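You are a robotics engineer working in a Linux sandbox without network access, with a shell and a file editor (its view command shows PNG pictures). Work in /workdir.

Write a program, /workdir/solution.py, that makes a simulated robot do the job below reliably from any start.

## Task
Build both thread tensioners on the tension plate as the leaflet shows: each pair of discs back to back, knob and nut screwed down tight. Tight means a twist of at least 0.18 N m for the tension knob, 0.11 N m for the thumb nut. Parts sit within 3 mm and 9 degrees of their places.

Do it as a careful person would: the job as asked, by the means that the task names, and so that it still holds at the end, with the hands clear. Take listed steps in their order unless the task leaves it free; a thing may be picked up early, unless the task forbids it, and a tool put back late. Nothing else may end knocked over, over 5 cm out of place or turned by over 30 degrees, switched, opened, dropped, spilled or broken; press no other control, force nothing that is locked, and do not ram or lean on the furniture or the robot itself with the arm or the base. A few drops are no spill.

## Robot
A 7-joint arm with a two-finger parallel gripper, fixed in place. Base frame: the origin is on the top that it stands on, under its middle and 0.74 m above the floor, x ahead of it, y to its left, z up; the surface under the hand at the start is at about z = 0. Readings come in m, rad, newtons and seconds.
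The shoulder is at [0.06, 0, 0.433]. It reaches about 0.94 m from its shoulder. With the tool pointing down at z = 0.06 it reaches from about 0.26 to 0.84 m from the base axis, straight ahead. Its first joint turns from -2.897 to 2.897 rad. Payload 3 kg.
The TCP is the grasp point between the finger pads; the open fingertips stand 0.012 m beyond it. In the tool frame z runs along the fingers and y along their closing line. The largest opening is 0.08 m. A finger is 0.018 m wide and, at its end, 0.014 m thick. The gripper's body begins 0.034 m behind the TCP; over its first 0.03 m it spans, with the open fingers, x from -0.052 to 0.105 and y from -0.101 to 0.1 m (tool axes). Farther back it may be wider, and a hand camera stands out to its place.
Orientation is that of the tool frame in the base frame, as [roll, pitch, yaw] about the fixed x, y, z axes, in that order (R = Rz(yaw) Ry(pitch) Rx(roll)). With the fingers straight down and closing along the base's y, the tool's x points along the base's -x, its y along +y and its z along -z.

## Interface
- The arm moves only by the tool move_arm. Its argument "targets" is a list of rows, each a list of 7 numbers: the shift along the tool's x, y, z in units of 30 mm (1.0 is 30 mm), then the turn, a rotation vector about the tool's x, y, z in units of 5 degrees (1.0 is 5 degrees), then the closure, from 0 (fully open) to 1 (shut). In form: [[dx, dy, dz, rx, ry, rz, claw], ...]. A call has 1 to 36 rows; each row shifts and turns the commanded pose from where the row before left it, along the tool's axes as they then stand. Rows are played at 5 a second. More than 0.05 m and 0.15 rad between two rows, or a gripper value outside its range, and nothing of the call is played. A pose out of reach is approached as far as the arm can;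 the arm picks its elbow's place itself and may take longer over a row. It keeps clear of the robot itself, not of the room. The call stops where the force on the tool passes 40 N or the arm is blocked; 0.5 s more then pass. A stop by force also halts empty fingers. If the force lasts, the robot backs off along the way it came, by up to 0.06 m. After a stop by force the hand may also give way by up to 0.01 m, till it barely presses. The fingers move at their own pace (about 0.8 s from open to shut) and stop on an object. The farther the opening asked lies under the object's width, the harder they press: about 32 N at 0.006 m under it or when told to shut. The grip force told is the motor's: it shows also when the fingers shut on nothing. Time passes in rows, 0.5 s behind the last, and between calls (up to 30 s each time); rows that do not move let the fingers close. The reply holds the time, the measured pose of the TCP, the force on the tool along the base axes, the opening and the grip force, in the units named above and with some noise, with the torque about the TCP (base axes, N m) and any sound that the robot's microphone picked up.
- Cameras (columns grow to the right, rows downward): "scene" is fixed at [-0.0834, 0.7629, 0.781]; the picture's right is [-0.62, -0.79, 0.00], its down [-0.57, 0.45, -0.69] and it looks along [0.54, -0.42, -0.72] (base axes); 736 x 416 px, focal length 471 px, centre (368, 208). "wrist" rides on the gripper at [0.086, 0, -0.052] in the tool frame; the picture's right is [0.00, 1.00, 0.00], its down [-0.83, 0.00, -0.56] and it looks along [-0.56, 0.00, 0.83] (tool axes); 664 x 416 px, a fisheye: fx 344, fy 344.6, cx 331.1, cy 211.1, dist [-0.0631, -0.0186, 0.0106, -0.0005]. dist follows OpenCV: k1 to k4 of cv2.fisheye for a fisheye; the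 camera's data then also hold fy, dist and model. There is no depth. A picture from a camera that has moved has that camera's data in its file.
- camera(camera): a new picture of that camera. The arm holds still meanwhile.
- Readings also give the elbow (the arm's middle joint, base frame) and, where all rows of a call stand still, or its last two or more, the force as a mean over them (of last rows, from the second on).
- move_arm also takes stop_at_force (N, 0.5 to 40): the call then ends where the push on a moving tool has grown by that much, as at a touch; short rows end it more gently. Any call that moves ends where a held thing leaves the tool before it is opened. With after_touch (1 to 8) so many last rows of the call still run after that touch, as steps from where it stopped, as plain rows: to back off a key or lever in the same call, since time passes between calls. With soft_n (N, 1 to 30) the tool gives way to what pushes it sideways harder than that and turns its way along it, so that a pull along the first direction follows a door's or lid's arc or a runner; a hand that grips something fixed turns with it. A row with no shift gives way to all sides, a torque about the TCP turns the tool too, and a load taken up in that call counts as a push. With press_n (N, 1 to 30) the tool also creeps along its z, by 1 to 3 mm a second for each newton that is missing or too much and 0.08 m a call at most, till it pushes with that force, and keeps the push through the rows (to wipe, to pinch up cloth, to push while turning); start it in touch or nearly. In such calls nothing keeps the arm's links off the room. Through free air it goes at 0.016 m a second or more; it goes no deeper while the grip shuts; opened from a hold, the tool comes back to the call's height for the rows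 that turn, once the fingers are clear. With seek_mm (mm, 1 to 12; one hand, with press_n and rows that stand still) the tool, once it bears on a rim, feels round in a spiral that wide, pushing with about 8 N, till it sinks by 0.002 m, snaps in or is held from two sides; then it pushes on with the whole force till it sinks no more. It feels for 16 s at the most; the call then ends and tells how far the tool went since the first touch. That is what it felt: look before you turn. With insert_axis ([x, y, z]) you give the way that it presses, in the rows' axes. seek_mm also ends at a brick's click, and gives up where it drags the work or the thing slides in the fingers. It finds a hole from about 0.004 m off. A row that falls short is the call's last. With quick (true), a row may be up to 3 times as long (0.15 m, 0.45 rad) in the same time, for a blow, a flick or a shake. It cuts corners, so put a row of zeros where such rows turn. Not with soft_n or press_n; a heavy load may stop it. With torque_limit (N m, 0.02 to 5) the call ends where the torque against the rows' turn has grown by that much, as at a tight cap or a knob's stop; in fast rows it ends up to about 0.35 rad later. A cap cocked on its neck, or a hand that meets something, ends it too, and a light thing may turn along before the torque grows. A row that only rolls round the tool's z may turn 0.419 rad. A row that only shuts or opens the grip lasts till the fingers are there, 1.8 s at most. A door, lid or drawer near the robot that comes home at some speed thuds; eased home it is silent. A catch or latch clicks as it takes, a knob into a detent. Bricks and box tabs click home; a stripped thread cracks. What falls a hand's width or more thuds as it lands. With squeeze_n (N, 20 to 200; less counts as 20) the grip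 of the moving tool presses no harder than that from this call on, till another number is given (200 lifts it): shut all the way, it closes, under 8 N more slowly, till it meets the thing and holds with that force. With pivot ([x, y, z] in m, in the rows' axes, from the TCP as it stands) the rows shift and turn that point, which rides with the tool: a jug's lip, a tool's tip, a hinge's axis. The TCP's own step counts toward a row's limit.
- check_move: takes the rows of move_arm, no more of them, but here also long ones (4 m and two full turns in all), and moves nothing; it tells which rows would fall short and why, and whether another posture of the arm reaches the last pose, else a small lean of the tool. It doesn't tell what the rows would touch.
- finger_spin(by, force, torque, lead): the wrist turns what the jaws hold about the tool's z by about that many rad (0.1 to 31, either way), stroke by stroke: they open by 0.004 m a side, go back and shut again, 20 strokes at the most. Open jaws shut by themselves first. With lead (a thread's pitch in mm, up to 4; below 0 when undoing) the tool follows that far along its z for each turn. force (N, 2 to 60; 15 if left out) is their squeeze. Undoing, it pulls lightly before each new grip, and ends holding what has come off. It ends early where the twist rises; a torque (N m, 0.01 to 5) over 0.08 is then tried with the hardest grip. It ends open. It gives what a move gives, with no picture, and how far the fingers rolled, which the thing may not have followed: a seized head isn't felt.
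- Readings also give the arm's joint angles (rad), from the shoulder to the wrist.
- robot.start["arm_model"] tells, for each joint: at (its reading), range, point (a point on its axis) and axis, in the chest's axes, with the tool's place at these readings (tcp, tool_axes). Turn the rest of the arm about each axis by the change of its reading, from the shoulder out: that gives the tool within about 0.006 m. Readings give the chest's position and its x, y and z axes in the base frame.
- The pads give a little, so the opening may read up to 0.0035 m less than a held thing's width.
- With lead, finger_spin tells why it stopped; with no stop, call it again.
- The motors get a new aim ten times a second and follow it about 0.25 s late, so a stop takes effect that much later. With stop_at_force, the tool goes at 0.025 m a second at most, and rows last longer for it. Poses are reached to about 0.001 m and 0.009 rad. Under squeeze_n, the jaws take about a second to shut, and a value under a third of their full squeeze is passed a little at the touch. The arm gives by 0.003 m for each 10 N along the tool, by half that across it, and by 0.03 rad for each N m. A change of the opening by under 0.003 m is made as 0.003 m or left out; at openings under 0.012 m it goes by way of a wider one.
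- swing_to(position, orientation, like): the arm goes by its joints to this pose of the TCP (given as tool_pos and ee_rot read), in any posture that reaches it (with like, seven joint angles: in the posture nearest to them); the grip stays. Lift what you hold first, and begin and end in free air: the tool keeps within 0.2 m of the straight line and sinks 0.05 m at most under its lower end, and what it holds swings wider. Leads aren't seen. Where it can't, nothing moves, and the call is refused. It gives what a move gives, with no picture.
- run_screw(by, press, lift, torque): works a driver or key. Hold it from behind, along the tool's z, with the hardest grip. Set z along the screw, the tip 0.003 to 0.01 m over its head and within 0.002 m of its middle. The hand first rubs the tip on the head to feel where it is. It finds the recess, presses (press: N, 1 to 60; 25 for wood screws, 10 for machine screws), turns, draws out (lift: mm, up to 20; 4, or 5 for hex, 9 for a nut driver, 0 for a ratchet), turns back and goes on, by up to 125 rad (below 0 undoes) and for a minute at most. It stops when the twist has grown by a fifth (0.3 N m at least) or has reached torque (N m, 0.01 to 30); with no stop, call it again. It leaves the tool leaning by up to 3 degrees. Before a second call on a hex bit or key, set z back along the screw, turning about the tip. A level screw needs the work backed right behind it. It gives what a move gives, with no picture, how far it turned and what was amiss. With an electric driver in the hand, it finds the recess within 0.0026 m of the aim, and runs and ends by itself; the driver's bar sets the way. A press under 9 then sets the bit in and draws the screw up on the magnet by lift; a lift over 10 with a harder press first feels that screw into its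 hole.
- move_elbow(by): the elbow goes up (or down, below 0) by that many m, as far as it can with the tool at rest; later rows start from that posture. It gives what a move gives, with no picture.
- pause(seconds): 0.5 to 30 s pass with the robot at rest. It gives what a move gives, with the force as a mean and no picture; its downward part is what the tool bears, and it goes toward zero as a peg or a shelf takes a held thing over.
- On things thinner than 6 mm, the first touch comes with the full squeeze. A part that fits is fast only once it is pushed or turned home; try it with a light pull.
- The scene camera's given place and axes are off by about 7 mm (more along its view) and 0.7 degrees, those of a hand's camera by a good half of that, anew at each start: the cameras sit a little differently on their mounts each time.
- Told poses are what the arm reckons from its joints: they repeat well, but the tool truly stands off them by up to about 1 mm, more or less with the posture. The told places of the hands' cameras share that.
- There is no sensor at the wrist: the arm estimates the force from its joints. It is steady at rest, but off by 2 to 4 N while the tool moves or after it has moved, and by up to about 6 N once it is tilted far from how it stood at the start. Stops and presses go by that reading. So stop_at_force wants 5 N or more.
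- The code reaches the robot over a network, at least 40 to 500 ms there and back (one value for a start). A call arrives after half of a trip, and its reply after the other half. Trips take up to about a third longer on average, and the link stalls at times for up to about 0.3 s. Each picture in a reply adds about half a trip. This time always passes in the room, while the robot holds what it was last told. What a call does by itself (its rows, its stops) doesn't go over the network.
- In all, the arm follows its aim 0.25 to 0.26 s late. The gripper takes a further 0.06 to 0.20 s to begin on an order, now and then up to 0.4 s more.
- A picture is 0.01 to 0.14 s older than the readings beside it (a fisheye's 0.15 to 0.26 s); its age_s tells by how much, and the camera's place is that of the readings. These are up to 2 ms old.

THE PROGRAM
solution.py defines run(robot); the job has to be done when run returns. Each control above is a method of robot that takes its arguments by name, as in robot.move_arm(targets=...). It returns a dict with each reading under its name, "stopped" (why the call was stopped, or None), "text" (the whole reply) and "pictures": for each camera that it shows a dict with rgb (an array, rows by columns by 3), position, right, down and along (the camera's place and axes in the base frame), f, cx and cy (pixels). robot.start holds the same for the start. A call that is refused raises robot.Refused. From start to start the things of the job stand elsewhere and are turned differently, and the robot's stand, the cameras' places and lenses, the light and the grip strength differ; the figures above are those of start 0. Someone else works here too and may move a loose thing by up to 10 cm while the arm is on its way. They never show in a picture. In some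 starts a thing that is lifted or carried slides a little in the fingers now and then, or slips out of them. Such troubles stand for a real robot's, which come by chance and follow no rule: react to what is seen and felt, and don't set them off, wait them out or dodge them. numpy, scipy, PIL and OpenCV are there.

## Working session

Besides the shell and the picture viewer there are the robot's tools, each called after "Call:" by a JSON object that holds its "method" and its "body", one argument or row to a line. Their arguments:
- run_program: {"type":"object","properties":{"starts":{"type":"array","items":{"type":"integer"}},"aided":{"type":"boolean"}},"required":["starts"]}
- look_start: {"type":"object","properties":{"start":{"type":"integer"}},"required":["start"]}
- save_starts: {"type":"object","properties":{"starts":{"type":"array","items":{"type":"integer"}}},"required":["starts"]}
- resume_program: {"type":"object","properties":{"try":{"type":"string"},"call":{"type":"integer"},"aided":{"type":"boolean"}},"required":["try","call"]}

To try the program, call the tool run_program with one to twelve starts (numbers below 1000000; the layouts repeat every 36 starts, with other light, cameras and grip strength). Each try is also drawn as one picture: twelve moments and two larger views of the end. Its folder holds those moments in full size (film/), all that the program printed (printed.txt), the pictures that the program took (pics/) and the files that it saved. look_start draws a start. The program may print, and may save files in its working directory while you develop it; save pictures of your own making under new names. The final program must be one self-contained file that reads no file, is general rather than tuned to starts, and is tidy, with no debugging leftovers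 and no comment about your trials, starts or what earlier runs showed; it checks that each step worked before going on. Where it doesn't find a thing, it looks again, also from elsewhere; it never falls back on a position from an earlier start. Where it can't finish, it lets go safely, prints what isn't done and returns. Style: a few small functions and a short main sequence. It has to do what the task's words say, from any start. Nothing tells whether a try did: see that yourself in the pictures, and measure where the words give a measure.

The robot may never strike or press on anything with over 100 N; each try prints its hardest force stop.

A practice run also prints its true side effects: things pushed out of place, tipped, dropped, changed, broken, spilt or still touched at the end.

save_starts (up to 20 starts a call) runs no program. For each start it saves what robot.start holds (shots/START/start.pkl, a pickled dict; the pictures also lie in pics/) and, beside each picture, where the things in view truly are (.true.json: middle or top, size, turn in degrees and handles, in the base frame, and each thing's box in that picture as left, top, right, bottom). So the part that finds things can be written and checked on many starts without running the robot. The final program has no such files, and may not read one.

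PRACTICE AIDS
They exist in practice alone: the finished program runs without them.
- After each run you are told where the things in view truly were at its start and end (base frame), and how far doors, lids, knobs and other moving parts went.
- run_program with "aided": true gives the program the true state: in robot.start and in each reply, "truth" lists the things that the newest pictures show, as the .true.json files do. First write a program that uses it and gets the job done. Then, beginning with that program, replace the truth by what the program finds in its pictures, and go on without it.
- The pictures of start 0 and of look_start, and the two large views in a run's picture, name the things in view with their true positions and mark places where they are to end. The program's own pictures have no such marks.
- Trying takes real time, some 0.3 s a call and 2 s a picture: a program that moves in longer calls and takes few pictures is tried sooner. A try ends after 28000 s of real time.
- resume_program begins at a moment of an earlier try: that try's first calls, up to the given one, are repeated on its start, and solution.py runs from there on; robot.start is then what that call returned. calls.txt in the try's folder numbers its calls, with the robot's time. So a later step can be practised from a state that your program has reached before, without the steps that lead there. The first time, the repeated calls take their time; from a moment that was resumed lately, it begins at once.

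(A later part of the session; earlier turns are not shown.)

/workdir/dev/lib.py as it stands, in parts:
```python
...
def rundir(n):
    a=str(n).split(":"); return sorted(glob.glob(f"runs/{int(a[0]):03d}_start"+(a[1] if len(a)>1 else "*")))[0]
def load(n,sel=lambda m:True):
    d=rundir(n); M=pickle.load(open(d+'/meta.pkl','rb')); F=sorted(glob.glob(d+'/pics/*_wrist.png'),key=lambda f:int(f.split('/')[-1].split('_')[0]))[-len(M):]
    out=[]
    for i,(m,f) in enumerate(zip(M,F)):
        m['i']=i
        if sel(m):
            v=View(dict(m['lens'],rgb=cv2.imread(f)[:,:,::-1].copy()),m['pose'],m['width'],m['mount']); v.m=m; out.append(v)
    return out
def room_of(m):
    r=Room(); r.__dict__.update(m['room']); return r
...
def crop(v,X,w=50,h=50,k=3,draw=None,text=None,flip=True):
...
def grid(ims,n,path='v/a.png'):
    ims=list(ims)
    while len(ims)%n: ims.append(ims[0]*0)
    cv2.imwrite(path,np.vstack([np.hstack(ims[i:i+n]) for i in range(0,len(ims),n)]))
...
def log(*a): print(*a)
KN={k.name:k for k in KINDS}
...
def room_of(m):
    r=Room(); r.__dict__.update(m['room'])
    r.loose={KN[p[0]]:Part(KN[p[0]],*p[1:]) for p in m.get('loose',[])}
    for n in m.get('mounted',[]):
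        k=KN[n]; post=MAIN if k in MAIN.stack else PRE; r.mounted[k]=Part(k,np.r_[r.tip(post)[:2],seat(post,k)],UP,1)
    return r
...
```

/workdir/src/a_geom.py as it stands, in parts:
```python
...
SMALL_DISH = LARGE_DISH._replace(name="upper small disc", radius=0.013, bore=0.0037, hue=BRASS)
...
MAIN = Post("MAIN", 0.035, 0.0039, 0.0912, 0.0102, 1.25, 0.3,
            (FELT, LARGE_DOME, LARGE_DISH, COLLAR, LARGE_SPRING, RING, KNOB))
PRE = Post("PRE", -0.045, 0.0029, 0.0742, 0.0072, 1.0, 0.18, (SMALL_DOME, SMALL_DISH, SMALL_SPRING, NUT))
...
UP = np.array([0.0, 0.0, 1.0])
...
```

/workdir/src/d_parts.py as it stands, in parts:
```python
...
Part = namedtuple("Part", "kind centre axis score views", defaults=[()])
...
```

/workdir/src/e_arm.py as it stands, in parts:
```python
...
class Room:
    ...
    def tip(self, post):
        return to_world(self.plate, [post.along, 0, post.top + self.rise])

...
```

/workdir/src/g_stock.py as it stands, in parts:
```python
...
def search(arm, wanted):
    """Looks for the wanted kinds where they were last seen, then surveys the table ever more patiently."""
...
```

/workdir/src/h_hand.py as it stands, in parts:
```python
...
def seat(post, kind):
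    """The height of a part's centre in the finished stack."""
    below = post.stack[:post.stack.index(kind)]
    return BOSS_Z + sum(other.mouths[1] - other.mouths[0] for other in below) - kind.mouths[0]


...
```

```bash
cd /workdir && cat src/d_parts.py src/f_setup.py src/g_stock.py
```

```text
# ---------------------------------------------------------------- finding the parts
# A part's centre is the middle of the band that the fingers take; its axis points up once mounted.

Part = namedtuple("Part", "kind centre axis score views", defaults=[()])


def best_first(parts):
    return sorted(parts, key=lambda part: -part.score)


def axis_of(tilt, heading):
    return np.stack([np.sin(tilt) * np.cos(heading), np.sin(tilt) * np.sin(heading), np.cos(tilt)], -1)


def reach_down(kind, axis):
    """How far a part with this axis reaches below its centre."""
    rims = [(kind.band / 2, kind.radius), (-kind.band / 2, kind.radius),
            (kind.top, kind.bore), (kind.bottom, kind.hub or kind.bore)]
    return max(radius * np.hypot(*axis[:2]) - along * axis[2] for along, radius in rims)


def lying(axis):
    return bool(abs(axis[2]) < 0.2)


def leaning(axis):
    return abs(axis[2]) < 0.999 and not lying(axis)


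def oddness(kind, centre, axis):
    """What is taken off the score of an unusual way to rest. A lying nut mirrors the table and gets a bonus."""
    if leaning(axis):
        return 0.03 if kind is RING else 0.15
    if kind is NUT and lying(axis):
        return -0.06
    return 0.015 * (axis[2] < 0.9) + 0.1 * (kind.pegged and abs(centre[2] + kind.mouths[0] - PEG_SEAT) > 0.001)


def rests(kind):
    """The ways a part may have come to rest, as its axis and the heights of its centre above the floor."""
    if kind.pegged:
        yield UP, [PEG_SEAT - BOARD_Z - kind.mouths[0]]
    for axis in (UP,) if kind.either_way or kind.pegged else (UP, -UP):
        yield axis, [reach_down(kind, axis)]
    if kind.band < 0.6 * kind.radius:
        for axis in axis_of(*lattice([0.25, 0.55], np.radians(np.arange(0, 360, 36))).T):
            yield axis, np.arange(-0.0025, 0.011, 0.0025) + reach_down(kind, axis)
    else:
        for axis in axis_of(*np.radians(lattice([90], np.arange(0, 180 if kind.either_way else 360, 15))).T):
            yield axis, [reach_down(kind, axis)]


def freedoms(axis):
    """The small changes [shift, change of axis] that a resting part allows."""
    shifts = np.c_[np.diag([0.001, 0.001, 0.001 if leaning(axis) else 0.0001]), np.zeros((3, 3))]
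    if abs(axis[2]) > 0.999:
        return shifts
    aside = unit(np.cross(UP, axis))
    turns = [0.08 * aside, (0.08 if leaning(axis) else 0.03) * np.cross(axis, aside)]
    return np.vstack([shifts, np.c_[np.zeros((2, 3)), turns]])


def cues(view, kind, white):
    """Layers that tell how the look changes away from the kind's, how edges run and how alike the look is."""
    def slopes(image):
        return np.stack([cv2.Sobel(image, -1, dx, 1 - dx) / 8 for dx in (1, 0)], -1)

    if view.edges is None:
        x, y = np.moveaxis(slopes(cv2.GaussianBlur(view.tint, (0, 0), 0.8) * np.float32([1, 0.8, 0.5])), -1, 0)
        view.edges = cv2.GaussianBlur(np.stack([x * x - y * y, 2 * x * y, x * x + y * y], -1).sum(2), (0, 0), 1.0)
    contrast = np.sqrt(view.edges[..., 2]) + 1e-6
    off = np.linalg.norm(cv2.GaussianBlur(view.tint[..., 1:], (0, 0), 1.0) - np.float32(white + kind.hue), axis=-1)
    off /= np.float32(np.linalg.norm(WOOD_HUE - kind.hue))
    if kind.ribs == "around":
        off = 0.5 * np.minimum(off, 1.5) + 0.6 / (1 + (cv2.GaussianBlur(contrast, (0, 0), 1.5) / 0.04) ** 2)
    rise = slopes(off)
    rise /= np.hypot(np.linalg.norm(rise, axis=-1, keepdims=True), 0.1)
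    edges = view.edges[..., :2] / (contrast * (contrast + 0.025))[..., None]
    return np.dstack([rise, edges, 1 - 2 * np.clip(off - 0.2, 0, 0.8)])


def pattern(view, kind, centre, axis):
    """Pixel offsets from the part's centre, and the weights that the cues have there."""
    rims = cylinder(view.place, centre - axis * kind.band / 2, centre + axis * kind.band / 2, kind.radius, 16, kind.taper)
    facing = unit(view.place - centre) @ axis
    u = unit(np.cross(np.cross(axis, view.place - centre), axis))
    v = np.cross(axis, u)
    rims[1][:, :3] -= 0.0006 * u
    around, front = np.linspace(0, 6, 12), np.linspace(-0.9, 0.9, 7)
    wall, face = (kind.wall, 1) if abs(axis[2]) > 0.5 else (1, kind.wall)
    smooth = abs(facing) if kind.ribs == "around" else wall
    pieces = [(rims[0], wall, smooth), (rims[1], wall, wall), (rims[2], face, face),
              (rims[3], 1 - kind.wall, 1 - kind.wall / 2)]
    if kind.hub and facing < 0.6:
        hub = cylinder(view.place, centre + axis * kind.bottom, centre - axis * kind.band / 2, kind.hub, 10)
        pieces += [(hub[i], 0.3, 1) for i in ((0, 1) if facing > 0 else (0, 2, 3))]
    if facing < -0.4 or facing > 0.4 and not kind.hub:
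        mouth = centre + axis * kind.mouths[int(facing > 0)]
        pieces.append((arc(mouth, kind.bore * u, kind.bore * v, around), 0, 1))
    if kind.ribs:
        steps = np.linspace(-0.4, 0.4, 8) if kind.ribs == "around" else (-0.25, 0, 0.25)
        ribs = np.vstack([arc(centre + axis * kind.band * k, kind.radius * u, kind.radius * v, front) for k in steps])
        ribs[:, 3:] = axis if kind.ribs == "along" else ribs[:, 3:]
        pieces.append((ribs, 0, 1 - facing ** 2))
    uv, normal = drawn(view, np.vstack([piece[0] for piece in pieces]))
    border, edge = np.vstack([np.tile(piece[1:], (len(piece[0]), 1)) for piece in pieces]).T
    offsets = uv - view.pixels(centre)
    normal *= np.sign((normal * offsets).sum(1, keepdims=True))
    (x, y), border, edge, rim = normal.T, border / border.sum(), edge / edge.sum(), border > 0
    weights = np.c_[0.25 * border * x, 0.25 * border * y, 0.5 * edge * (x * x - y * y), edge * x * y, 0 * x]
    alike = np.outer(border[rim], [0, 0, 0, 0, 1])
    return (np.vstack([offsets, 0.7 * offsets[rim], (offsets + 7 * normal)[rim]]),
            np.vstack([weights, 0.15 * alike, -0.1 * alike]).astype(np.float32))


class Matcher:
    """Tells where in some pictures a part of one kind fits best."""

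    def __init__(self, kind, views, white):
        self.kind, self.views = kind, views
        self.layers = [cues(view, kind, white) for view in views]

    def scores(self, centres, axis):
        """How well the part fits at each of some centres that lie close together."""
        total = 0
        for view, layers in zip(self.views, self.layers):
            offsets, weights = pattern(view, self.kind, centres.mean(0), axis)
            values = sample(layers, view.pixels(centres)[:, None] + offsets)
            total += values.reshape(len(centres), -1) @ weights.ravel()
        return total / len(self.views)

    def rough(self, spot, room):
        """The best fit near the spot for each way of resting."""
        around = lattice(*[np.arange(-0.018, 0.0181, 0.0015)] * 2, [0])
        around = around[np.linalg.norm(around, axis=1) < 0.018] + spot
        around[:, 2] = room.floor(around)
        taken = room.from_things(around, pegs=False) < 0.002
        for axis, heights in rests(self.kind):
            centres = np.vstack([around + height * UP for height in heights])
            scores = self.scores(centres, axis) - np.tile(taken, len(heights))
            centre = centres[scores.argmax()]
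            yield Part(self.kind, centre, axis, scores.max() - oddness(self.kind, centre, axis))

    def refine(self, part, changes):
        """The best fit nearby, among blends of some changes [shift, change of axis]."""
        def placed(x):
            return part.centre + x @ changes[:, :3], unit(part.axis + x @ changes[:, 3:])

        def cost(x):
            centre, axis = placed(x)
            return 0.001 * x @ x - self.scores(centre[None], axis)[0]

        steps = np.vstack([np.zeros(len(changes)), np.eye(len(changes))])
        best = minimize(cost, steps[0], method="Nelder-Mead",
                        options={"initial_simplex": steps, "xatol": 0.05, "fatol": 1e-3})
        return Part(self.kind, *placed(best.x), -best.fun - oddness(*part[:3]))


def identify(views, white, kinds, spot, room):
    """The part that fits best near a spot."""
    matchers = {kind: Matcher(kind, views, white) for kind in kinds}
    searches = {kind: matcher.rough(spot, room) for kind, matcher in matchers.items()}
    fits = best_first(next(search) for search in searches.values())
    fits = best_first(fits + [other for fit in fits if fit.score > fits[0].score - 0.2 for other in searches[fit.kind]])
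    return best_first(matchers[fit.kind].refine(fit, freedoms(fit.axis))
                      for fit in fits[:8] if fit.score > fits[0].score - 0.15)[0]
# ---------------------------------------------------------------- getting to know the place

def plate_outline(view, plate, rise, with_posts):
    pieces, eye = [rectangle(SHEET_HALF, SHEET_Z)], to_local(plate, view.place)
    for post in (MAIN, PRE)[:2 * with_posts]:
        foot, neck, tip = (np.array([post.along, 0, z]) for z in (SHEET_Z, BOSS_Z, post.top - CHAMFER))
        pieces += cylinder(eye, foot, neck, post.boss_radius)[:2] + cylinder(eye, neck, tip, post.radius)[::2]
    return placed_outline(plate, np.vstack(pieces) + [0, 0, rise, 0, 0, 0])


def pads_outline(view):
    """The edges of the dark finger pads."""
    pieces = []
    for side in (-1, 1):
        inner, outer = side * (view.width / 2 + 0.0015), side * (view.width / 2 + PAD_THICK)
        corners = [[PAD_HALF, inner, PAD_END], [PAD_HALF, outer, PAD_END], [PAD_HALF, outer, PAD_START],
                   [-PAD_HALF, outer, PAD_START], [-PAD_HALF, inner, PAD_START]]
        pieces += [line(corners[i], corners[i + 1], 8) for i in (0, 1, 3)]
    outline = np.vstack(pieces)
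    return np.c_[outline[:, :3] @ view.tool.T + view.pose[:3], outline[:, 3:] @ view.tool.T]


def find_plate(arm):
    """Finds the plate and the leaflet roughly, from high up."""
    scene = View(arm.robot.camera(camera="scene")["pictures"]["scene"])
    guesses = [footing for _, footing in plate_guesses(scene, [0.35, 0], 0.6, 0.006)]
    for guess in guesses + [0.55 * np.array([np.cos(a), np.sin(a)]) for a in (0, 0.6, 1.2, -0.6, -1.2)]:
        with suppress(Trouble):
            view = arm.look_at(np.r_[guess[:2], SHEET_Z], 0.38, elevation=1.45)
            score, plate = plate_guesses(view, guess, 0.3, 0.003)[0]
            if score > 0.6:
                leaflet = find_leaflet([scene, view], plate)
                views = [view, arm.look_at(np.r_[leaflet[:2], 0], 0.45, [leaflet[2] + np.pi / 2])]
                arm.room.leaflet = leaflet = find_leaflet([scene, *views], plate)
                arm.room.plate = plate + [0, 0, np.pi * (np.cos(leaflet[2] - plate[2]) < 0)]
                return views
    raise Trouble("the tension plate is not to be seen")


def measure_plate(arm):
    """Measures the plate's place, and with it how the hand camera sits, from several sides."""
    room, far_views = arm.room, find_plate(arm)
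    centre = to_world(room.plate, [0, 0, BOSS_Z])
    outward = np.arctan2(centre[1], centre[0] - SHOULDER[0])
    views = [arm.look_at(centre, 0.16, [outward + twist], elevation)
             for twist, elevation in ((-1.5, 1.0), (-0.4, 1.5), (0.7, 1.0), (1.8, 1.3), (2.9, 1.0))]
    for view in views:
        view.pads = pads_outline(view)

    def model(view, numbers, with_posts):
        view.remount(numbers[:6])
        outline = plate_outline(view, numbers[6:9], numbers[9], with_posts)
        return np.vstack([outline, view.pads]), np.r_[view.shows(outline[:, :3]), np.ones(len(view.pads))]

    numbers = np.r_[arm.mount, room.plate, 0]
    spread = np.array([0.004] * 3 + [0.007] * 3 + [0.01, 0.01, 0.05, 0.001])
    for with_posts, reaches in ((False, (24, 16, 10, 6, 4)), (True, (3, 2, 2))):
        numbers, share = fit_edges(views, partial(model, with_posts=with_posts), numbers, spread, reaches)
    if share < 0.6:
        raise Trouble("the plate could not be measured")
    arm.mount, room.plate, room.rise = numbers[:6], numbers[6:9], numbers[9]
    room.leaflet = refit_leaflet([view.remount(arm.mount) for view in far_views + views], room.leaflet)
    sheet = to_world(room.plate, lattice(np.linspace(-0.08, 0.08, 20), np.linspace(-0.033, 0.033, 9), [SHEET_Z]))
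    arm.white = np.median(np.vstack([sample(view.tint, view.pixels(sheet))[view.shows(sheet), 1:] for view in views]), 0)


def well_seen(view, room, points):
    seen = view.shows(points) & (unit(view.place - points)[..., 2] > 0.6)
    seen[seen] = room.in_sight(view.place, points[seen])
    return seen


def overview(arm):
    """Pictures that together show the table around the plate about twice over."""
    room, views = arm.room, []
    points = to_world(room.plate, lattice(np.arange(-0.45, 0.46, 0.03), np.arange(-0.27, 0.22, 0.03), [0.03]))
    points = points[(apart(points, SHOULDER) < 0.9) & (room.from_tall(points, 0) > 0.015)]
    near = np.exp(-(apart(points[:, None], points) / 0.12) ** 2)
    need = np.ones(len(points))
    for _ in range(15):
        gain = need * (near @ need) / (1 + apart(points, arm.pose))
        if gain.max() < 0.4:
            break
        need *= 1 - 0.7 * near[gain.argmax()] ** 4
        with suppress(Trouble):
            views.append(arm.look_at(points[gain.argmax()], 0.28 if gain.max() > 3 else 0.2))
            need[np.all([well_seen(views[-1], room, points + aside)
                         for aside in lattice([-0.01, 0.01], [-0.01, 0.01], [0])], 0)] *= 0.15
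    return views


# ---------------------------------------------------------------- keeping track of the parts

def strangeness(views, room, grid):
    """How much the colour at each place of a grid differs from that around it, long edges left out."""
    total = 1e-9
    for view in views:
        seen = well_seen(view, room, grid)
        tint = (sample(view.tint, view.pixels(grid)) - [4, 0, 0]) * [30, 100, 100]
        tint = np.clip(tint + 110, 0, 255).astype(np.uint8)
        weight = seen / np.linalg.norm(view.place - grid, axis=-1) ** 6
        total += np.dstack([tint - cv2.medianBlur(tint, 31).astype(float), seen]) * weight[..., None]
    off = cv2.GaussianBlur(total[..., :3] / total[..., 3:], (0, 0), 1.5)
    off[..., 1] -= np.clip(off[..., 1], 0, 40)
    strength = np.linalg.norm(off, axis=-1).astype(np.float32)
    strokes = [cv2.line(np.zeros((31, 31), np.uint8), (k, 0), (30 - k, 30), 1) for k in range(0, 31, 3)]
    return strength - np.max([cv2.morphologyEx(strength, cv2.MORPH_OPEN, np.ascontiguousarray(kernel))
                              for stroke in strokes for kernel in (stroke, stroke.T)], 0)


def strange_spots(views, room):
    """Spots where a part may lie, the most striking first."""
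    grid = floor_grid(room.plate, 0.56, 0.002, 0.012)[:, 110:-110]
    plinth = from_slab(room.plate, PLINTH_HALF, 1, grid)
    for board in room.boards:
        grid[from_slab(board, BOARD_HALF, 1, grid) < 0, 2] = PEG_SEAT
    grid[plinth < 0, 2] = SHEET_Z + 0.004
    cluttered = (plinth < 0.003) | (from_slab(room.plate, TABS_HALF, 1, grid) < 0.003) | (room.from_tall(grid) < 0.008)
    strength = strangeness(views, room, grid) * np.where(cluttered, 0.3, 1) * (apart(grid, SHOULDER) < 0.92)
    return grid[strength > 4][np.argsort(-strength[strength > 4])]


def inspect(arm, spot, kinds, pairs):
    """What lies at a spot, judged from a pair of close pictures, and from more if it lies oddly."""
    def shown(view):
        around = spot + lattice([-0.02, 0.02], [-0.02, 0.02], [0])
        return view.shows(around).all() and arm.room.in_sight(view.place, around).all()

    views = next((pair for at, pair in pairs if apart(at, spot) < 0.045 and all(map(shown, pair))
                  or apart(at, spot) < 0.02), None)
    if views is None:
        first = arm.look_at(spot, 0.14, elevation=1.2)
        views = [first, arm.look_at(spot, 0.14, first.pose[3] + np.array([1.5, -1.5]), 0.95)]
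        pairs.append((spot, views))
    part = identify(views, arm.white, kinds, spot, arm.room)
    if part.score > FAIR and (part.axis[2] < 0.999 or part.score < SURE):
        ends = heading_of(part.axis) + np.array([[0.4], [0.4 + np.pi]])
        views = views + [arm.look_at(part.centre, 0.13, heading, 0.85) for heading in ends]
        part = identify(views, arm.white, kinds, part.centre, arm.room)
    return part._replace(views=views)


def sift(arm, spots, wanted, patience):
    """Inspects the spots in turn, until the wanted kinds are found or so many spots have shown nothing sure."""
    room, pairs = arm.room, []
    while patience:
        sure = [part for part in room.loose.values() if part.score > SURE] + list(room.mounted.values())
        for part in sure:
            spots = spots[apart(spots, part.centre) > part.kind.radius + 0.009]
        kinds = [kind for kind in KINDS if all(kind is not part.kind for part in sure)]
        if not len(spots) or not set(wanted) & set(kinds):
            return
        patience -= 1
        with suppress(Trouble):
            part = inspect(arm, spots[0], kinds, pairs)
            rivals = [other for other in room.loose.values() if other.kind is part.kind
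                      or apart(other.centre, part.centre) < 0.8 * max(other.kind.radius, part.kind.radius)]
            if part.score > max([FAIR] + [other.score for other in rivals]):
                for other in rivals:
                    del room.loose[other.kind]
                room.loose[part.kind] = part
                patience += part.score > SURE
        spots = spots[apart(spots, spots[0]) > 0.015]


def search(arm, wanted):
    """Looks for the wanted kinds where they were last seen, then surveys the table ever more patiently."""
    room = arm.room
    sift(arm, np.reshape([room.last_seen[kind] for kind in wanted if kind in room.last_seen], (-1, 3)), wanted, 1)
    for patience in (8, 14, 25):
        if all(kind in room.loose for kind in wanted):
            return
        views = overview(arm)
        room.boards = find_boards(views, room.plate)
        sift(arm, strange_spots(views, room), wanted, patience)
```

```bash
cd /workdir && cat src/e_arm.py; cat dev/t21.py dev/t22.py dev/t32.py dev/seats.py dev/lib.py
```

```text
# ---------------------------------------------------------------- the room around the arm

def link_frames(joints):
    """The places and axes of the tool, the forearm's end and the elbow, for rows of joint angles."""
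    upper = Rotation.from_euler("ZYZ", joints[:, :3])
    fore = upper * Rotation.from_euler("Y", joints[:, 3:4])
    wrist = fore * Rotation.from_euler("Z", joints[:, 4:5])
    knuckle = wrist * Rotation.from_euler("Y", joints[:, 5:6])
    tool = knuckle * Rotation.from_euler("Z", joints[:, 6:])
    elbow = SHOULDER + upper.apply(UPPER_ARM)
    end = elbow + fore.apply(FOREARM)
    return (end + knuckle.apply(HAND), tool.as_matrix()), (end, wrist.as_matrix()), (elbow, fore.as_matrix())


def postures(poses):
    """Elbow-up joint angles for each pose, with the wrist swung to many sides; nan if out of range."""
    swing = np.tile(WRIST_SWINGS, len(poses))[:, None]
    poses = np.repeat(poses, len(WRIST_SWINGS), 0)
    tool = axes_of(poses)
    z, out = tool[:, :, 2], poses[:, :3] - SHOULDER
    x = unit(np.cross(np.cross(UP, out - HAND[2] * z), z))
    x = np.cos(swing) * x + np.sin(swing) * np.cross(z, x)
    knuckle = Rotation.from_matrix(np.stack([x, np.cross(z, x), z], -1))
    wx, wy, wz = (knuckle.inv().apply(out) - HAND).T
    a, b = np.linalg.norm([UPPER_ARM, FOREARM], axis=1)
    side = np.sign(np.cos(swing[:, 0]))
    with np.errstate(invalid="ignore"):
        q4 = np.arccos((wx ** 2 + wy ** 2 + wz ** 2 - a * a - b * b) / (2 * a * b))
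        q4 += np.arcsin(UPPER_ARM[0] / a) - np.arcsin(FOREARM[0] / b)
        along = FOREARM[2] + UPPER_ARM[0] * np.sin(q4) + UPPER_ARM[2] * np.cos(q4)
        q6 = -np.arctan2(wx, wz) - side * np.arccos(along / np.hypot(wx, wz))
    q5 = np.arctan2(wy, -wx * np.cos(q6) - wz * np.sin(q6))
    q7 = np.arctan2(-(tool[:, :, 1] * x).sum(1), (tool[:, :, 0] * x).sum(1))
    upper = (knuckle * Rotation.from_euler("YZY", -np.nan_to_num(np.c_[q6, q5, q4], nan=1))).as_matrix()
    lean = np.sign(-upper[:, 2, 0])
    joints = np.c_[np.arctan2(lean * upper[:, 1, 2], lean * upper[:, 0, 2]), lean * np.arccos(upper[:, 2, 2]),
                   np.arctan2(lean * upper[:, 2, 1], -lean * upper[:, 2, 0]), q4, q5, q6, q7]
    joints = JOINTS_LOW + (joints - JOINTS_LOW) % (2 * np.pi)
    joints[~(joints < JOINTS_HIGH).all(1)] = np.nan
    return joints.reshape(-1, len(WRIST_SWINGS), 7)


def hand_balls(opening):
    """Balls [x, y, z, radius] in the tool's axes that stand for the fingers, hand and cameras."""
    half = opening / 2
    finger = np.vstack([lattice(np.linspace(-0.0092, 0.0092, 5), half + np.linspace(0, 0.014, 5), [0.012, -0.006], [0]),
                        [0, half + 0.016, -0.026, 0.012]])
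    return np.vstack([finger, finger * [1, -1, 1, 1],
                      lattice([-0.009, 0.009], np.linspace(-0.09, 0.09, 13), [-0.047], [0.013]),
                      lattice([0], np.linspace(-0.078, 0.078, 7), [-0.078], [0.028]),
                      lattice([-0.046], [-0.018, 0, 0.018], [-0.05, -0.07, -0.09], [0.008]),
                      [[-0.032, 0, -0.062, 0.02], [0.095, 0, -0.063, 0.027], [0.06, 0, -0.085, 0.02]],
                      [[0, 0, -0.13, 0.052], [-0.065, 0, -0.125, 0.035], [0, 0, -0.18, 0.06], [0, 0, -0.24, 0.06]]])


def bulk(part):
    """Upright cylinders [x, y, top, radius] that enclose a part."""
    kind, top = part.kind, part.centre[2] + reach_down(part.kind, -part.axis)
    return [[*(part.centre + along * part.axis)[:2], top, kind.radius + 0.001]
            for along in ((0.7 * kind.bottom, 0, 0.7 * kind.top) if part.axis[2] < 0.999 else (0,))]


class Room:
    """What is known to stand on the table."""

    def __init__(self):
        self.plate = self.leaflet = None
        self.rise, self.boards = 0, []
        self.loose, self.mounted, self.last_seen = {}, {}, {}

    def tip(self, post):
        return to_world(self.plate, [post.along, 0, post.top + self.rise])

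    def slabs(self):
        """The plate with its tabs and the peg boards, as (footing, half sizes, top)."""
        plate = [(SHEET_HALF, SHEET_Z), (PLINTH_HALF, PLINTH_Z), (TABS_HALF, TABS_Z)] * (self.plate is not None)
        return [(self.plate, *slab) for slab in plate] + [(board, BOARD_HALF + 0.0015, BOARD_Z) for board in self.boards]

    def floor(self, points):
        """The height of the surface under points."""
        return np.max([top * (from_slab(footing, half, 1, points) < 0) for footing, half, top in self.slabs()], 0)

    def from_tall(self, points, underside=0.07):
        """The distance from the robot's stand, the leaflet and the wall."""
        stand = box_distance(points, [-0.21, -0.135, underside], [0.145, 0.213, 0.1])
        column = np.maximum(np.linalg.norm(points[..., :2] - [0.04, 0], axis=-1) - 0.098, points[..., 2] - 0.3)
        if self.leaflet is None:
            return np.minimum(column, points[..., 2] - LEAFLET_TOP)
        local = to_local(self.leaflet, points)
        leaflet = np.maximum(box_distance(local, [-LEAFLET_HALF, 0, -1], [LEAFLET_HALF, 0.2, LEAFLET_TOP]),
                             local @ unit(np.array([0, -LEAFLET_TOP, LEAFLET_LEAN])))
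        return np.minimum.reduce([stand, column, leaflet - 0.008, WALL_BEHIND_PLATE - to_local(self.plate, points)[..., 1]])

    def from_floor(self, points):
        return np.minimum.reduce([points[..., 2]] + [from_slab(*slab, points) for slab in self.slabs()])

    def uprights(self):
        """Cylinders [x, y, top, radius] for the thread guide and the posts with all that is on them."""
        rows = [[*to_world(self.plate, GUIDE_TOP), 0.006]] + [bulk(part) for part in self.mounted.values()]
        for post in (MAIN, PRE):
            rows += [[*self.tip(post), post.radius - 0.001], [*self.tip(post)[:2], BOSS_Z, post.boss_radius]]
        return np.vstack(rows)

    def from_things(self, points, pegs=True):
        """The distance from the parts, pegs, posts and the thread guide."""
        if self.plate is None:
            return points[..., 2]
        things = [self.uprights()] + [bulk(part) for part in self.loose.values()]
        for board in self.boards * pegs:
            things += [[*peg, 0.006] for peg in to_world(board, lattice(*PEG_ROWS, [PEG_TOP]))]
        distance = np.full(points.shape[:-1], 1.0)
        low = points[..., 2] < 0.16
        px, py, pz = points[low].T
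        distance[low] = reduce(np.minimum, (np.maximum(np.sqrt((px - x) ** 2 + (py - y) ** 2) - radius, pz - top)
                                            for x, y, top, radius in np.vstack(things)))
        return distance

    def clearance(self, places, axes, balls):
        """For each placing of the balls, their least gap to what is known here."""
        points = places[:, None] + balls[:, :3] @ axes.swapaxes(1, 2)
        distance = np.minimum.reduce([self.from_tall(points), self.from_floor(points), self.from_things(points)])
        return (distance - balls[:, 3]).min(1)

    def forearm_clearance(self, joints):
        _, wrist, elbow = link_frames(joints)
        return np.minimum(self.clearance(*wrist, FOREARM_BALLS), self.clearance(*elbow, ELBOW_BALLS))

    def in_sight(self, eyes, points):
        """Whether the stand, the leaflet and the plate with its posts leave the lines of sight free."""
        free, rays = True, eyes - points
        for share in np.linspace(0.15, 0.9, 11) ** 2:
            way = points + share * rays
            free = free & (self.from_tall(way, 0) > 0.002) & (from_slab(self.plate, PLINTH_HALF, PLINTH_Z, way) > 0)
        (px, py, pz), (dx, dy, dz) = np.moveaxis(points, -1, 0), np.moveaxis(rays + 1e-9, -1, 0)
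        for x, y, top, radius in self.uprights():
            share = np.clip(((x - px) * dx + (y - py) * dy) / (dx * dx + dy * dy), 0, np.maximum((top - pz) / dz, 0))
            free &= np.hypot(px + share * dx - x, py + share * dy - y) > radius + 0.002
        return free


# ---------------------------------------------------------------- moving

def refuges(joints):
    """Postures back along the tool and above it, some of them upright and in the middle of the arm's reach."""
    (place,), (axes,) = link_frames(joints[None])[0]
    pose, out = pose_from(place, axes), place[:2] - SHOULDER[:2]
    middle = SHOULDER[:2] + unit(out) * np.clip(np.linalg.norm(out), 0.34, 0.66)
    poses = [shifted(pose, -0.08 * axes[:, 2]), shifted(pose, 0.07 * np.r_[unit(middle - place[:2]), 1])]
    for height in np.unique(np.maximum([0.14, 0.22, 0.34], place[2])):
        poses += [np.r_[place[:2], height, pose[3:]], np.r_[middle, height, pose[3], 0, 0]]
    return [choices[np.nanargmin(abs(choices - joints).sum(1))]
            for choices in postures(np.array(poses)) if not np.isnan(choices).all()]


class Arm:
    """The robot's controls in poses, kept clear of the room."""

    def __init__(self, robot):
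        self.robot, self.state, self.room = robot, robot.start, Room()
        self.opening, self.hold, self.way, self.unreached = OPEN, None, None, []
        self.mount, self.white = np.zeros(6), np.zeros(2)

    @property
    def pose(self):
        return pose_from(self.state["tool_pos"], Rotation.from_euler("xyz", self.state["ee_rot"]).as_matrix())

    @property
    def joints(self):
        return np.array(self.state["joint angles"])

    def rows(self, by, step=0.04, rest=0):
        count, claw = int(np.linalg.norm(by) / step) + 1, 1 - self.opening / OPEN
        row = np.r_[by @ axes_of(self.pose) / count / 0.03, 0, 0, 0, claw].tolist()
        return [row] * count + [[0] * 6 + row[6:]] * rest

    def can_shift(self, by):
        return "would fall short" not in self.robot.check_move(targets=self.rows(by, 0.015))

    def shift(self, by, step=0.02, rest=0, touch=None):
        """Moves the tool in a straight line. With touch (N), tells whether that push ended the move."""
        options = {"stop_at_force": touch} if touch else {}
        self.state = self.robot.move_arm(targets=self.rows(by, step, rest), **options)
        if self.state["stopped"] and not touch:
            raise Trouble(self.state["stopped"])
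        return bool(self.state["stopped"])

    def settle(self, place, within=0.0003):
        """Takes out what is left of the error in the tool's place."""
        for _ in range(5):
            error = place - self.pose[:3]
            if np.linalg.norm(error * [1, 1, 0.4]) < within:
                break
            self.shift(error)

    def jaws(self, opening):
        """Sets the opening (0 shuts) and gives the width reached."""
        self.opening = min(opening, OPEN)
        self.shift(np.zeros(3), rest=1)
        return self.state["width"]

    def gaps(self, joints):
        """For each posture, the least gap between the hand or forearm and the room."""
        balls = hand_balls(self.state["width"])
        if self.hold:
            balls = np.vstack([balls, [*self.hold.centre, max(self.hold.kind.radius, -self.hold.kind.bottom)]])
        return np.minimum(self.room.forearm_clearance(joints), self.room.clearance(*link_frames(joints)[0], balls))

    def ranked(self, poses, costs, gap, balls):
        """The poses that are in reach and leave the gap, as (index, joints), the cheapest first."""
        gaps = self.room.clearance(poses[:, :3], axes_of(poses), balls)
        free, costs = np.flatnonzero(gaps > gap), costs + 0.002 / np.maximum(gaps - min(gap - CLEAR, 0), CLEAR)
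        if not len(free):
            return []
        joints = postures(poses[free])
        good = ~np.isnan(joints[..., 0])
        strain = np.full(good.shape, np.inf)
        if good.any():
            q = joints[good]
            slack = np.minimum(q - JOINTS_LOW, JOINTS_HIGH - q).min(1)
            room = self.room.forearm_clearance(q)
            strain[good] = (0.3 * abs(q[:, 2]) + 0.15 * abs(q[:, 4]) ** 3 + 0.04 * abs(q - self.joints).max(1)
                            + 2 * np.maximum(0.15 - slack, 0) + 10 * np.maximum(0.03 - room, 0)
                            + np.where(room > 0.005, 0, np.inf))
        total = costs[free] + strain.min(1)
        return [(free[i], joints[i, strain[i].argmin()]) for i in np.argsort(total) if np.isfinite(total[i])]

    def swing_time(self, start, end, margin):
        """A measure of how long the swing between two postures takes; inf if it is not clear."""
        path = np.linspace(start, end, int(abs(end - start) @ [25, 25, 15, 15, 8, 8, 6]) + 3)
        places = link_frames(path)[0][0]
        stray = np.linalg.norm(places - np.linspace(places[0], places[-1], len(path)), axis=1).max()
        sag = places[[0, -1], 2].min() - places[:, 2].min()
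        clear = stray < 0.17 and sag < 0.035 and self.gaps(path).min() > margin
        return 1 + abs(end - start).max() if clear else np.inf

    def swing(self, joints):
        """Swings to a posture, or shifts there if the robot will not swing; tells whether it could."""
        (place,), (axes,) = link_frames(joints[None])[0]
        try:
            self.state = self.robot.swing_to(position=place.tolist(), like=joints.tolist(),
                                             orientation=Rotation.from_matrix(axes).as_euler("xyz").tolist())
        except self.robot.Refused:
            straight = abs(axes - axes_of(self.pose)).max() < 0.02 and abs(joints - self.joints)[4] < 1
            if not (straight and self.can_shift(place - self.pose[:3])):
                return False
            self.shift(place - self.pose[:3], 0.015)
        if self.state["stopped"]:
            raise Trouble(self.state["stopped"])
        return True

    def go(self, goal):
        """Goes to a posture clear of the room, by a detour if need be; tells whether there was a way."""
        stops, at = [self.joints, goal], 0
        now, then = self.gaps(np.array(stops))
        margin = min(0.015, now - 0.003, max(then - 0.003, 0))
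        if np.isfinite(self.swing_time(*stops, margin)) and self.swing(goal):
            return True
        here, there = refuges(self.joints), refuges(goal)
        stops += here + there + [(here[-1] + there[-1]) / 2]
        axes = link_frames(np.array(stops))[0][1]
        turning = abs(axes[:, None] - axes).max((2, 3)) > 0.02
        times = np.array([[self.swing_time(a, b, margin) if i < j else np.inf for j, b in enumerate(stops)]
                          for i, a in enumerate(stops)])
        for _ in range(14):
            onward = shortest_path(times, directed=False, indices=1, return_predecessors=True)[1][at]
            if onward < 0:
                break
            if self.swing(stops[onward]):
                at = onward
            else:
                refused = np.isin(range(len(stops)), [at, onward])
                times += 10 * turning * (refused[:, None] | refused)
                times[np.outer(refused, refused)] = np.inf
        return at == 1

    def picture(self):
        self.state = self.robot.pause(seconds=0.5)
        picture = self.robot.camera(camera="wrist")["pictures"]["wrist"]
        return View(picture, self.pose, self.state["width"], self.mount)

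    def look_at(self, point, distance, headings=None, elevation=1.3):
        """A picture of the point from about that distance and elevation, near one of the headings."""
        if self.opening < OPEN:
            self.jaws(OPEN)
        heading, pitch, aside, scale = lattice(HEADINGS, [0, 0.3, 0.6], [-0.3, 0, 0.15], [1, 1.25, 1.6]).T
        poses = np.c_[np.zeros((len(pitch), 3)), heading, pitch, 0 * pitch]
        axes = axes_of(poses)
        rays = np.einsum("nij,nj->ni", axes @ CAMERA_AXES, np.c_[0 * aside, np.sin(aside), np.cos(aside)])
        eyes = point - rays * distance * scale[:, None]
        poses[:, :3] = eyes - axes @ CAMERA_PLACE
        costs = abs(np.arcsin(-rays[:, 2]) - elevation) + 0.5 * abs(aside) + 0.3 * pitch + scale
        if headings is not None:
            costs += 0.7 * np.arccos(np.cos(heading[:, None] - headings).max(1))
        if self.room.leaflet is not None:
            around = lattice([-0.008, 0.008], [-0.008, 0.008], [-0.008]) + point
            costs += 3 * np.mean(~self.room.in_sight(eyes[:, None], around), 1) + 3 * ~self.room.in_sight(eyes, point)
        for _, joints in self.ranked(poses, costs, 0.018, hand_balls(OPEN))[:12]:
            if self.go(joints):
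                return self.picture()
        raise Trouble("there is no clear way to look there")


from lib import *
def arm_at(r,n):
    M=pickle.load(open(rundir(r)+'/meta.pkl','rb')); m=[m for m in M if m['n']<=n][-1]
    arm=Arm(FakeRobot); arm.room=room_of(m); arm.state=dict(arm.state,width=m['width']); arm.state['joint angles']=m['q']; return arm,m
if __name__=='__main__':
    arm,m=arm_at('16:9',1857); q=np.array([[.27,.47,-.01,2.59,.01,.03,-1.36]]); r=arm.room
    (wp,wa),(p,a)=link_frames(q); print(p,to_local(r.leaflet,p),to_local(r.plate,p),arm.gaps(q),m['width'])
    B=hand_balls(m['width']); P=p[0]+B[:,:3]@a[0].T
    for f in (r.from_tall,r.from_things): d=f(P)-B[:,3]; print(d.min(),B[d.argmin()])
    B=FOREARM_BALLS; P=wp[0]+B[:,:3]@wa[0].T; print(r.from_tall(P)-B[:,3],to_local(r.leaflet,P))
    print([t for t in m['truth'] if t['name']=='leaflet'],to_world(r.leaflet,[0,.0965,0]),np.degrees(r.leaflet[2]))
    for run,n,k in (('16:3',891,NUT),('16:9',733,RING),('16:10',999,SMALL_SPRING)):
        arm,m=arm_at(run,n); print(run,[p for p in m['loose'] if p[0]==k.name])
from t21 import *
import lib

def why(arm,k,endwise=False,skew=0):
    room=arm.room; part=room.loose.pop(k); op=2*k.radius+LEEWAY
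    lib.ways=lambda *a:a[1:3]; P,c=grasps(arm,part,endwise,skew); lib.ways=ways
    B=hand_balls(op); pts=P[:,None,:3]+B[:,:3]@axes_of(P).swapaxes(1,2)
    G=np.array([f(pts)-B[:,3] for f in (room.from_tall,room.from_floor,room.from_things)]); g=G.min(2)
    ik=~np.isnan(postures(P)[...,0]).all(1)
    print(k.name,part.centre,part.axis,'plate',to_local(room.plate,part.centre),'leaf',to_local(room.leaflet,part.centre),len(P),'ik',ik.sum(),'free',(g>.0008).sum(1),(g.min(0)>.0008).sum(),'both',(ik&(g.min(0)>.0008)).sum(),len(arm.ranked(P,c,.0008,B)),len(list(grasps(arm,part,endwise,skew))))
    for i in np.argsort(-(g.min(0)-~ik))[:3]:
        path=np.linspace(P[i,:3],P[i,:3]+slanting(P[i]),8)
        print('  ',np.degrees(P[i,3:]).round(),in_hand(P[i],part).centre,g[:,i],B[G[:,i].min(0).argmin()],room.clearance(path,np.tile(axes_of(P[i]),(8,1,1)),B))
if __name__=='__main__':
  for r,k in (('15:13',LARGE_SPRING),('15:18',KNOB)):
    V=load(r,lambda m:m['i']==12); arm=Arm(FakeRobot); arm.room=room=room_of(V[-1].m); room.boards=BB[r]
    t=[t for t in all_truth(r) if t['name']=='leaflet'][0]; y=np.radians(t['yaw']); room.leaflet=np.r_[to_world([*t['centre'][:2],y],[0,-.0965,0])[:2],y]
    room.loose={KN[p[0]]:Part(KN[p[0]],*p[1:]) for p in pickle.load(open(f'/tmp/parts{r}.pkl','rb')) if KINDS.index(KN[p[0]])>=KINDS.index(k)}
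    why(arm,k)
from t21 import *
def show(arm,k,post):
    part=arm.room.loose.pop(k); t=time.time()
    try: W,end,goal=plan(arm,part,post)
    except Trouble as e: print(e,time.time()-t); return
    print(k.name,part.centre,part.axis,getattr(goal,'__name__','mount'),round(time.time()-t,1))
    for w in W[:5]:
        h=in_hand(w.pose,end); print('  ',np.degrees(w.pose[3:]).round(),h.centre*1e3,h.axis.round(2),arm.room.clearance(w.pose[None,:3],axes_of(w.pose)[None],hand_balls(grip_width(h)+LEEWAY))*1e3,w.joints.round(2))
if __name__=='__main__':
    arm,m=arm_at('18:13',249); show(arm,LARGE_SPRING,MAIN)
    arm,m=arm_at('18:19',397); show(arm,SMALL_SPRING,PRE)
    arm,m=arm_at('18:18',556); show(arm,SMALL_DISH,PRE)
import sys,glob,re,numpy as np
D={}
for r in sys.argv[1:]:
  for f in sorted(glob.glob(f'/workdir/runs/{int(r):03d}_start*/log.txt')):
    for l in open(f):
        a=re.search(r' seat (.*?) (-?[\d.]+) absent \[(.*)\]',l)
        if a: D.setdefault(a[1],[]).append((float(a[2]),float(a[3] or 0)))
for k,v in D.items(): v=np.array(v); print(f'{k:18}',np.sort(v[:,0]).round(2)[:9],'next absent',np.sort(v[:,1])[::-1][:4])
import pickle,json,glob,sys,time,os
os.chdir('/workdir')
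for _f in sorted(glob.glob('/workdir/src/[a-z]_*.py')): exec(compile(open(_f).read(),_f,'exec'))
np.set_printoptions(suppress=True,linewidth=200,precision=4)
def rundir(n):
    a=str(n).split(":"); return sorted(glob.glob(f"runs/{int(a[0]):03d}_start"+(a[1] if len(a)>1 else "*")))[0]
def load(n,sel=lambda m:True):
    d=rundir(n); M=pickle.load(open(d+'/meta.pkl','rb')); F=sorted(glob.glob(d+'/pics/*_wrist.png'),key=lambda f:int(f.split('/')[-1].split('_')[0]))[-len(M):]
    out=[]
    for i,(m,f) in enumerate(zip(M,F)):
        m['i']=i
        if sel(m):
            v=View(dict(m['lens'],rgb=cv2.imread(f)[:,:,::-1].copy()),m['pose'],m['width'],m['mount']); v.m=m; out.append(v)
    return out
def room_of(m):
    r=Room(); r.__dict__.update(m['room']); return r
def truth(s):
    T={}
    for c in ('scene','wrist'):
        for t in json.load(open(f'shots/{s}/pics/000_{c}.true.json'))['things']: T[(t['name'],tuple(t['centre']))]=t
    return list(T.values())
def bgr(v,gamma=.75): return (255*(v.lens['rgb'][:,:,::-1]/255.)**gamma).astype(np.uint8)
def crop(v,X,w=50,h=50,k=3,draw=None,text=None,flip=True):
    c=np.clip(v.pixels(np.array(X,float)).round().astype(int),-100,[760,510])
    im=cv2.copyMakeBorder(bgr(v),400,400,400,400,0)[c[1]+400-h:c[1]+400+h,c[0]+400-w:c[0]+400+w]
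    im=cv2.resize(im,None,fx=k,fy=k,interpolation=cv2.INTER_CUBIC)
    if draw is not None:
        for q in (v.pixels(draw[:,:3])-c+[w,h]+.5)*k-.5: cv2.circle(im,tuple(int(a) for a in q.round()),0 if k<3 else 1,(0,255,0),-1)
    im=np.ascontiguousarray(im[::-1,::-1]) if flip else im
    if text:
        for j,t in enumerate(str(text).split('\n')): cv2.putText(im,t,(2,11+12*j),0,.38,(0,0,0),3);cv2.putText(im,t,(2,11+12*j),0,.38,(0,255,255),1)
    return im
def full(v,draw=None,k=1,text=None):
    im=bgr(v).copy()
    if k!=1: im=cv2.resize(im,None,fx=k,fy=k,interpolation=cv2.INTER_AREA)
    if draw is not None:
        for q in v.pixels(draw[:,:3])*k: cv2.circle(im,tuple(int(a) for a in q.round()),1,(0,255,0),-1)
    if text: cv2.putText(im,str(text),(2,12),0,.45,(0,255,255),1)
    return im
def grid(ims,n,path='v/a.png'):
    ims=list(ims)
    while len(ims)%n: ims.append(ims[0]*0)
    cv2.imwrite(path,np.vstack([np.hstack(ims[i:i+n]) for i in range(0,len(ims),n)]))
RUNS='12 13:1 13:4 13:8 13:21 13:33 14:5 14:7 14:10 14:19 14:20 14:22 14:24 14:29 14:30 15:6 15:13 15:18 15:15 15:32'.split()
def all_truth(r):
    T={}
    for m in pickle.load(open(rundir(r)+'/meta.pkl','rb')):
        for t in m['truth']: T[t['name'],t['tilt']>170 if 'board' not in t['name'] else t['yaw']]=t
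    return list(T.values())
def is_part(t): return t['size'][0]<.05 and any(k in t['name'] for k in('felt','disc','collar','spring','ring','knob','nut'))
def kind_of(t):
    n=t['name']; d=t['tilt']>90
    return {'felt washer':FELT,'large tension disc':LARGE_DOME if d else LARGE_DISH,'small tension disc':SMALL_DOME if d else SMALL_DISH,'pressure collar':COLLAR,'large coil spring':LARGE_SPRING,'small coil spring':SMALL_SPRING,'scale ring':RING,'tension knob':KNOB,'thumb nut':NUT}[n]
def white_of(V,room):
    P=to_world(room.plate,lattice(np.linspace(-.08,.08,20),np.linspace(-.033,.033,9),[.028]))
    return np.median(np.vstack([sample(v.tint,v.remount(V[-1].m['mount']).pixels(P))[v.shows(P)] for v in V if v.m['tag']=='plate']),0)[1:]
def pairs(V):
    D={}
    for v in V:
        if v.m['tag'][0]=='near': D.setdefault(str(v.m['tag'][1]),[]).append(v)
    return [(vs[0].m['tag'][1],vs) for vs in D.values() if len(vs)==2]
def floors_at(room,c):
    d=min(box_distance(to_local(b,np.r_[c[:2],0]),[*-BOARD_HALF,-1],[*BOARD_HALF,1]) for b in room.boards)
    return np.array([0.]*int(d>-.015)+[BOARD_Z]*int(d<.015))
def log(*a): print(*a)
KN={k.name:k for k in KINDS}
class FakeRobot:
    start={'joint angles':[0,-.27,0,2.7,0,.68,0],'width':.04,'tool_pos':[.4,0,.3],'ee_rot':[3.14,0,3.14]}
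def room_of(m):
    r=Room(); r.__dict__.update(m['room'])
    r.loose={KN[p[0]]:Part(KN[p[0]],*p[1:]) for p in m.get('loose',[])}
    for n in m.get('mounted',[]):
        k=KN[n]; post=MAIN if k in MAIN.stack else PRE; r.mounted[k]=Part(k,np.r_[r.tip(post)[:2],seat(post,k)],UP,1)
    return r
def first_truth(r):
    T={}
    for m in pickle.load(open(rundir(r)+'/meta.pkl','rb'))[:15]:
        for t in m['truth']:
            if is_part(t): T[kind_of(t)]=t
    return T
```

```bash
cd /workdir && for d in runs/026_start*; do echo $d; grep -E ' seat |DROP' $d/log.txt | awk '{$1="";$2="";print}' | sed 's/seat //; s/absent//' | tr '\n' ';' | cut -c1-900; echo; done; cat dev/t24.py
```

```text
runs/026_start53
  felt washer 0.65  [0.17] 41;  lower large disc 0.14  [0.0] 45;  upper large disc 0.28  [0.0] 49;  pressure collar 0.28  [0.16] 53;  large spring 0.29  [0.0] 57;  DROP scale ring [ 0.32 -0.24 0.05];  scale ring 0.48  [0.0] 64;  tension knob 0.61  [] 68;  lower small disc 0.7  [0.0] 72;  upper small disc 0.57  [0.0] 76;  small spring 0.45  [0.0] 80;  thumb nut 0.47  [] 84;

runs/026_start63
  DROP felt washer [ 0.26 -0.12 0.06];  felt washer 0.0  [0.1] 68;  lower large disc 0.0  [0.0] 72;  upper large disc 0.31  [0.07] 76;  pressure collar 0.31  [0.13] 80;  large spring 0.3  [0.01] 84;  scale ring 0.52  [0.0] 88;  tension knob 0.57  [] 92;  lower small disc 0.71  [0.0] 96;  upper small disc 0.54  [0.0] 100;  small spring 0.48  [0.04] 104;  thumb nut 0.52  [] 108;

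runs/026_start64
  felt washer 0.63  [0.13] 43;  lower large disc 0.24  [0.0] 47;  upper large disc 0.0  [0.0] 51;  pressure collar 0.0  [0.0] 55;  large spring 0.33  [0.0] 59;  scale ring 0.42  [0.0] 63;  DROP tension knob [0.49 0.31 0.12];  tension knob 0.56  [] 67;  lower small disc 0.7  [0.0] 71;  upper small disc 0.56  [0.0] 75;  small spring 0.4  [0.0] 79;  thumb nut 0.57  [] 83;

runs/026_start66
  felt washer 0.62  [0.14] 44;  lower large disc 0.0  [0.0] 48;  DROP upper large disc [ 0.44 -0.29 0.13];  upper large disc 0.0  [0.0] 51;  upper large disc 0.16  [0.0] 52;  upper large disc 0.0  [0.0] 53;  upper large disc 0.0  [0.0] 54;  upper large disc 0.26  [0.0] 68;  pressure collar 0.29  [0.0] 72;  large spring 0.27  [0.0] 76;  scale ring 0.49  [0.0] 80;  tension knob 0.55  [] 84;  lower small disc 0.7  [0.0] 88;  upper small disc 0.57  [0.0] 92;  small spring 0.43  [-0.0] 96;  thumb nut 0.48  [] 100;

runs/026_start67
  DROP felt washer [0.49 0.32 0.13];  felt washer 0.68  [0.1] 51;  lower large disc 0.2  [0.0] 55;  upper large disc 0.28  [0.0] 59;  pressure collar 0.24  [0.0] 63;  large spring 0.3  [0.0] 67;  lower small disc 0.67  [0.0] 99;  upper small disc 0.57  [0.23] 103;  small spring 0.53  [0.0] 107;

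runs/026_start68
  felt washer 0.65  [0.12] 45;  lower large disc 0.27  [0.0] 49;  upper large disc 0.24  [0.04] 53;  DROP pressure collar [0.26 0.06 0.07];  pressure collar 0.31  [0.0] 60;  large spring 0.31  [0.0] 64;  scale ring 0.0  [0.0] 68;  tension knob 0.57  [] 72;  lower small disc 0.71  [0.0] 76;  upper small disc 0.57  [0.0] 80;  small spring 0.43  [-0.04] 84;  thumb nut 0.55  [] 88;

runs/026_start70
  felt washer 0.64  [0.12] 42;  lower large disc 0.22  [0.0] 46;  upper large disc 0.28  [0.0] 50;  pressure collar 0.27  [0.0] 54;  large spring 0.0  [0.0] 58;  scale ring 0.45  [0.0] 62;  tension knob 0.51  [] 66;  lower small disc 0.72  [0.0] 70;  DROP upper small disc [0.35 0.14 0.06];  upper small disc 0.58  [0.0] 77;  small spring 0.49  [-0.02] 81;  thumb nut 0.57  [] 85;

runs/026_start71
  felt washer 0.63  [0.14] 68;  lower large disc 0.17  [0.0] 72;  upper large disc 0.23  [0.0] 76;  pressure collar 0.34  [0.16] 80;  large spring 0.34  [0.0] 90;  scale ring 0.46  [0.1] 94;  tension knob 0.54  [] 98;  DROP lower small disc [0.67 0.22 0.06];  lower small disc 0.68  [0.0] 105;  upper small disc 0.0  [0.0] 109;  small spring 0.49  [-0.02] 113;  thumb nut 0.47  [] 117;

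from lib import *
r=sys.argv[1]; idx=[int(a) for a in sys.argv[2].split(',')]; X=[float(a) for a in sys.argv[3].split(',')] if len(sys.argv)>3 else None
V=load(r,lambda m:m['i'] in idx)
if X: grid([crop(v,X,55,55,3,text=f"{v.m['i']} d={np.linalg.norm(v.place-X):.2f}") for v in V],min(4,len(V)))
else: grid([full(v,k=.75,text=v.m['i'])[::-1,::-1] for v in V],min(2,len(V)))
```

```bash
cd /workdir && export OMP_NUM_THREADS=1 && cat > dev/t40.py <<'E'
from lib import *
import re
def seats(r):
    out=[]
    for l in open(rundir(r)+'/log.txt'):
        a=re.search(r' seat (.*?) (-?[\d.]+) absent \[(.*)\] (\d+)',l)
        if a: out.append((KN[a[1]],float(a[2]),int(a[4])))
    return out
def seat_part(v,k):
    room=room_of(v.m); post=MAIN if k in MAIN.stack else PRE
    return Part(k,np.r_[room.tip(post)[:2],seat(post,k)],UP,1)
if __name__=='__main__':
    ims=[]
    for s in sys.argv[1].split(','):
        r='26:'+s; S=seats(r); S=list({k:(k,sc,i) for k,sc,i in S}.values())
        V={v.m['i']:v for v in load(r,lambda m:m['i'] in [x[2] for x in S])}
        row=[crop(V[i],seat_part(V[i],k).centre,60,60,1.5,text=f'{s} {i} {sc}') for k,sc,i in S if k in MAIN.stack[:6]+(SMALL_DISH,)]
        ims+=row+[row[0]*0]*(7-len(row))
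    grid(ims,7)
E
timeout 200 python3 dev/t40.py 63,64,66,68,70,71
```

```text
(no output)
```

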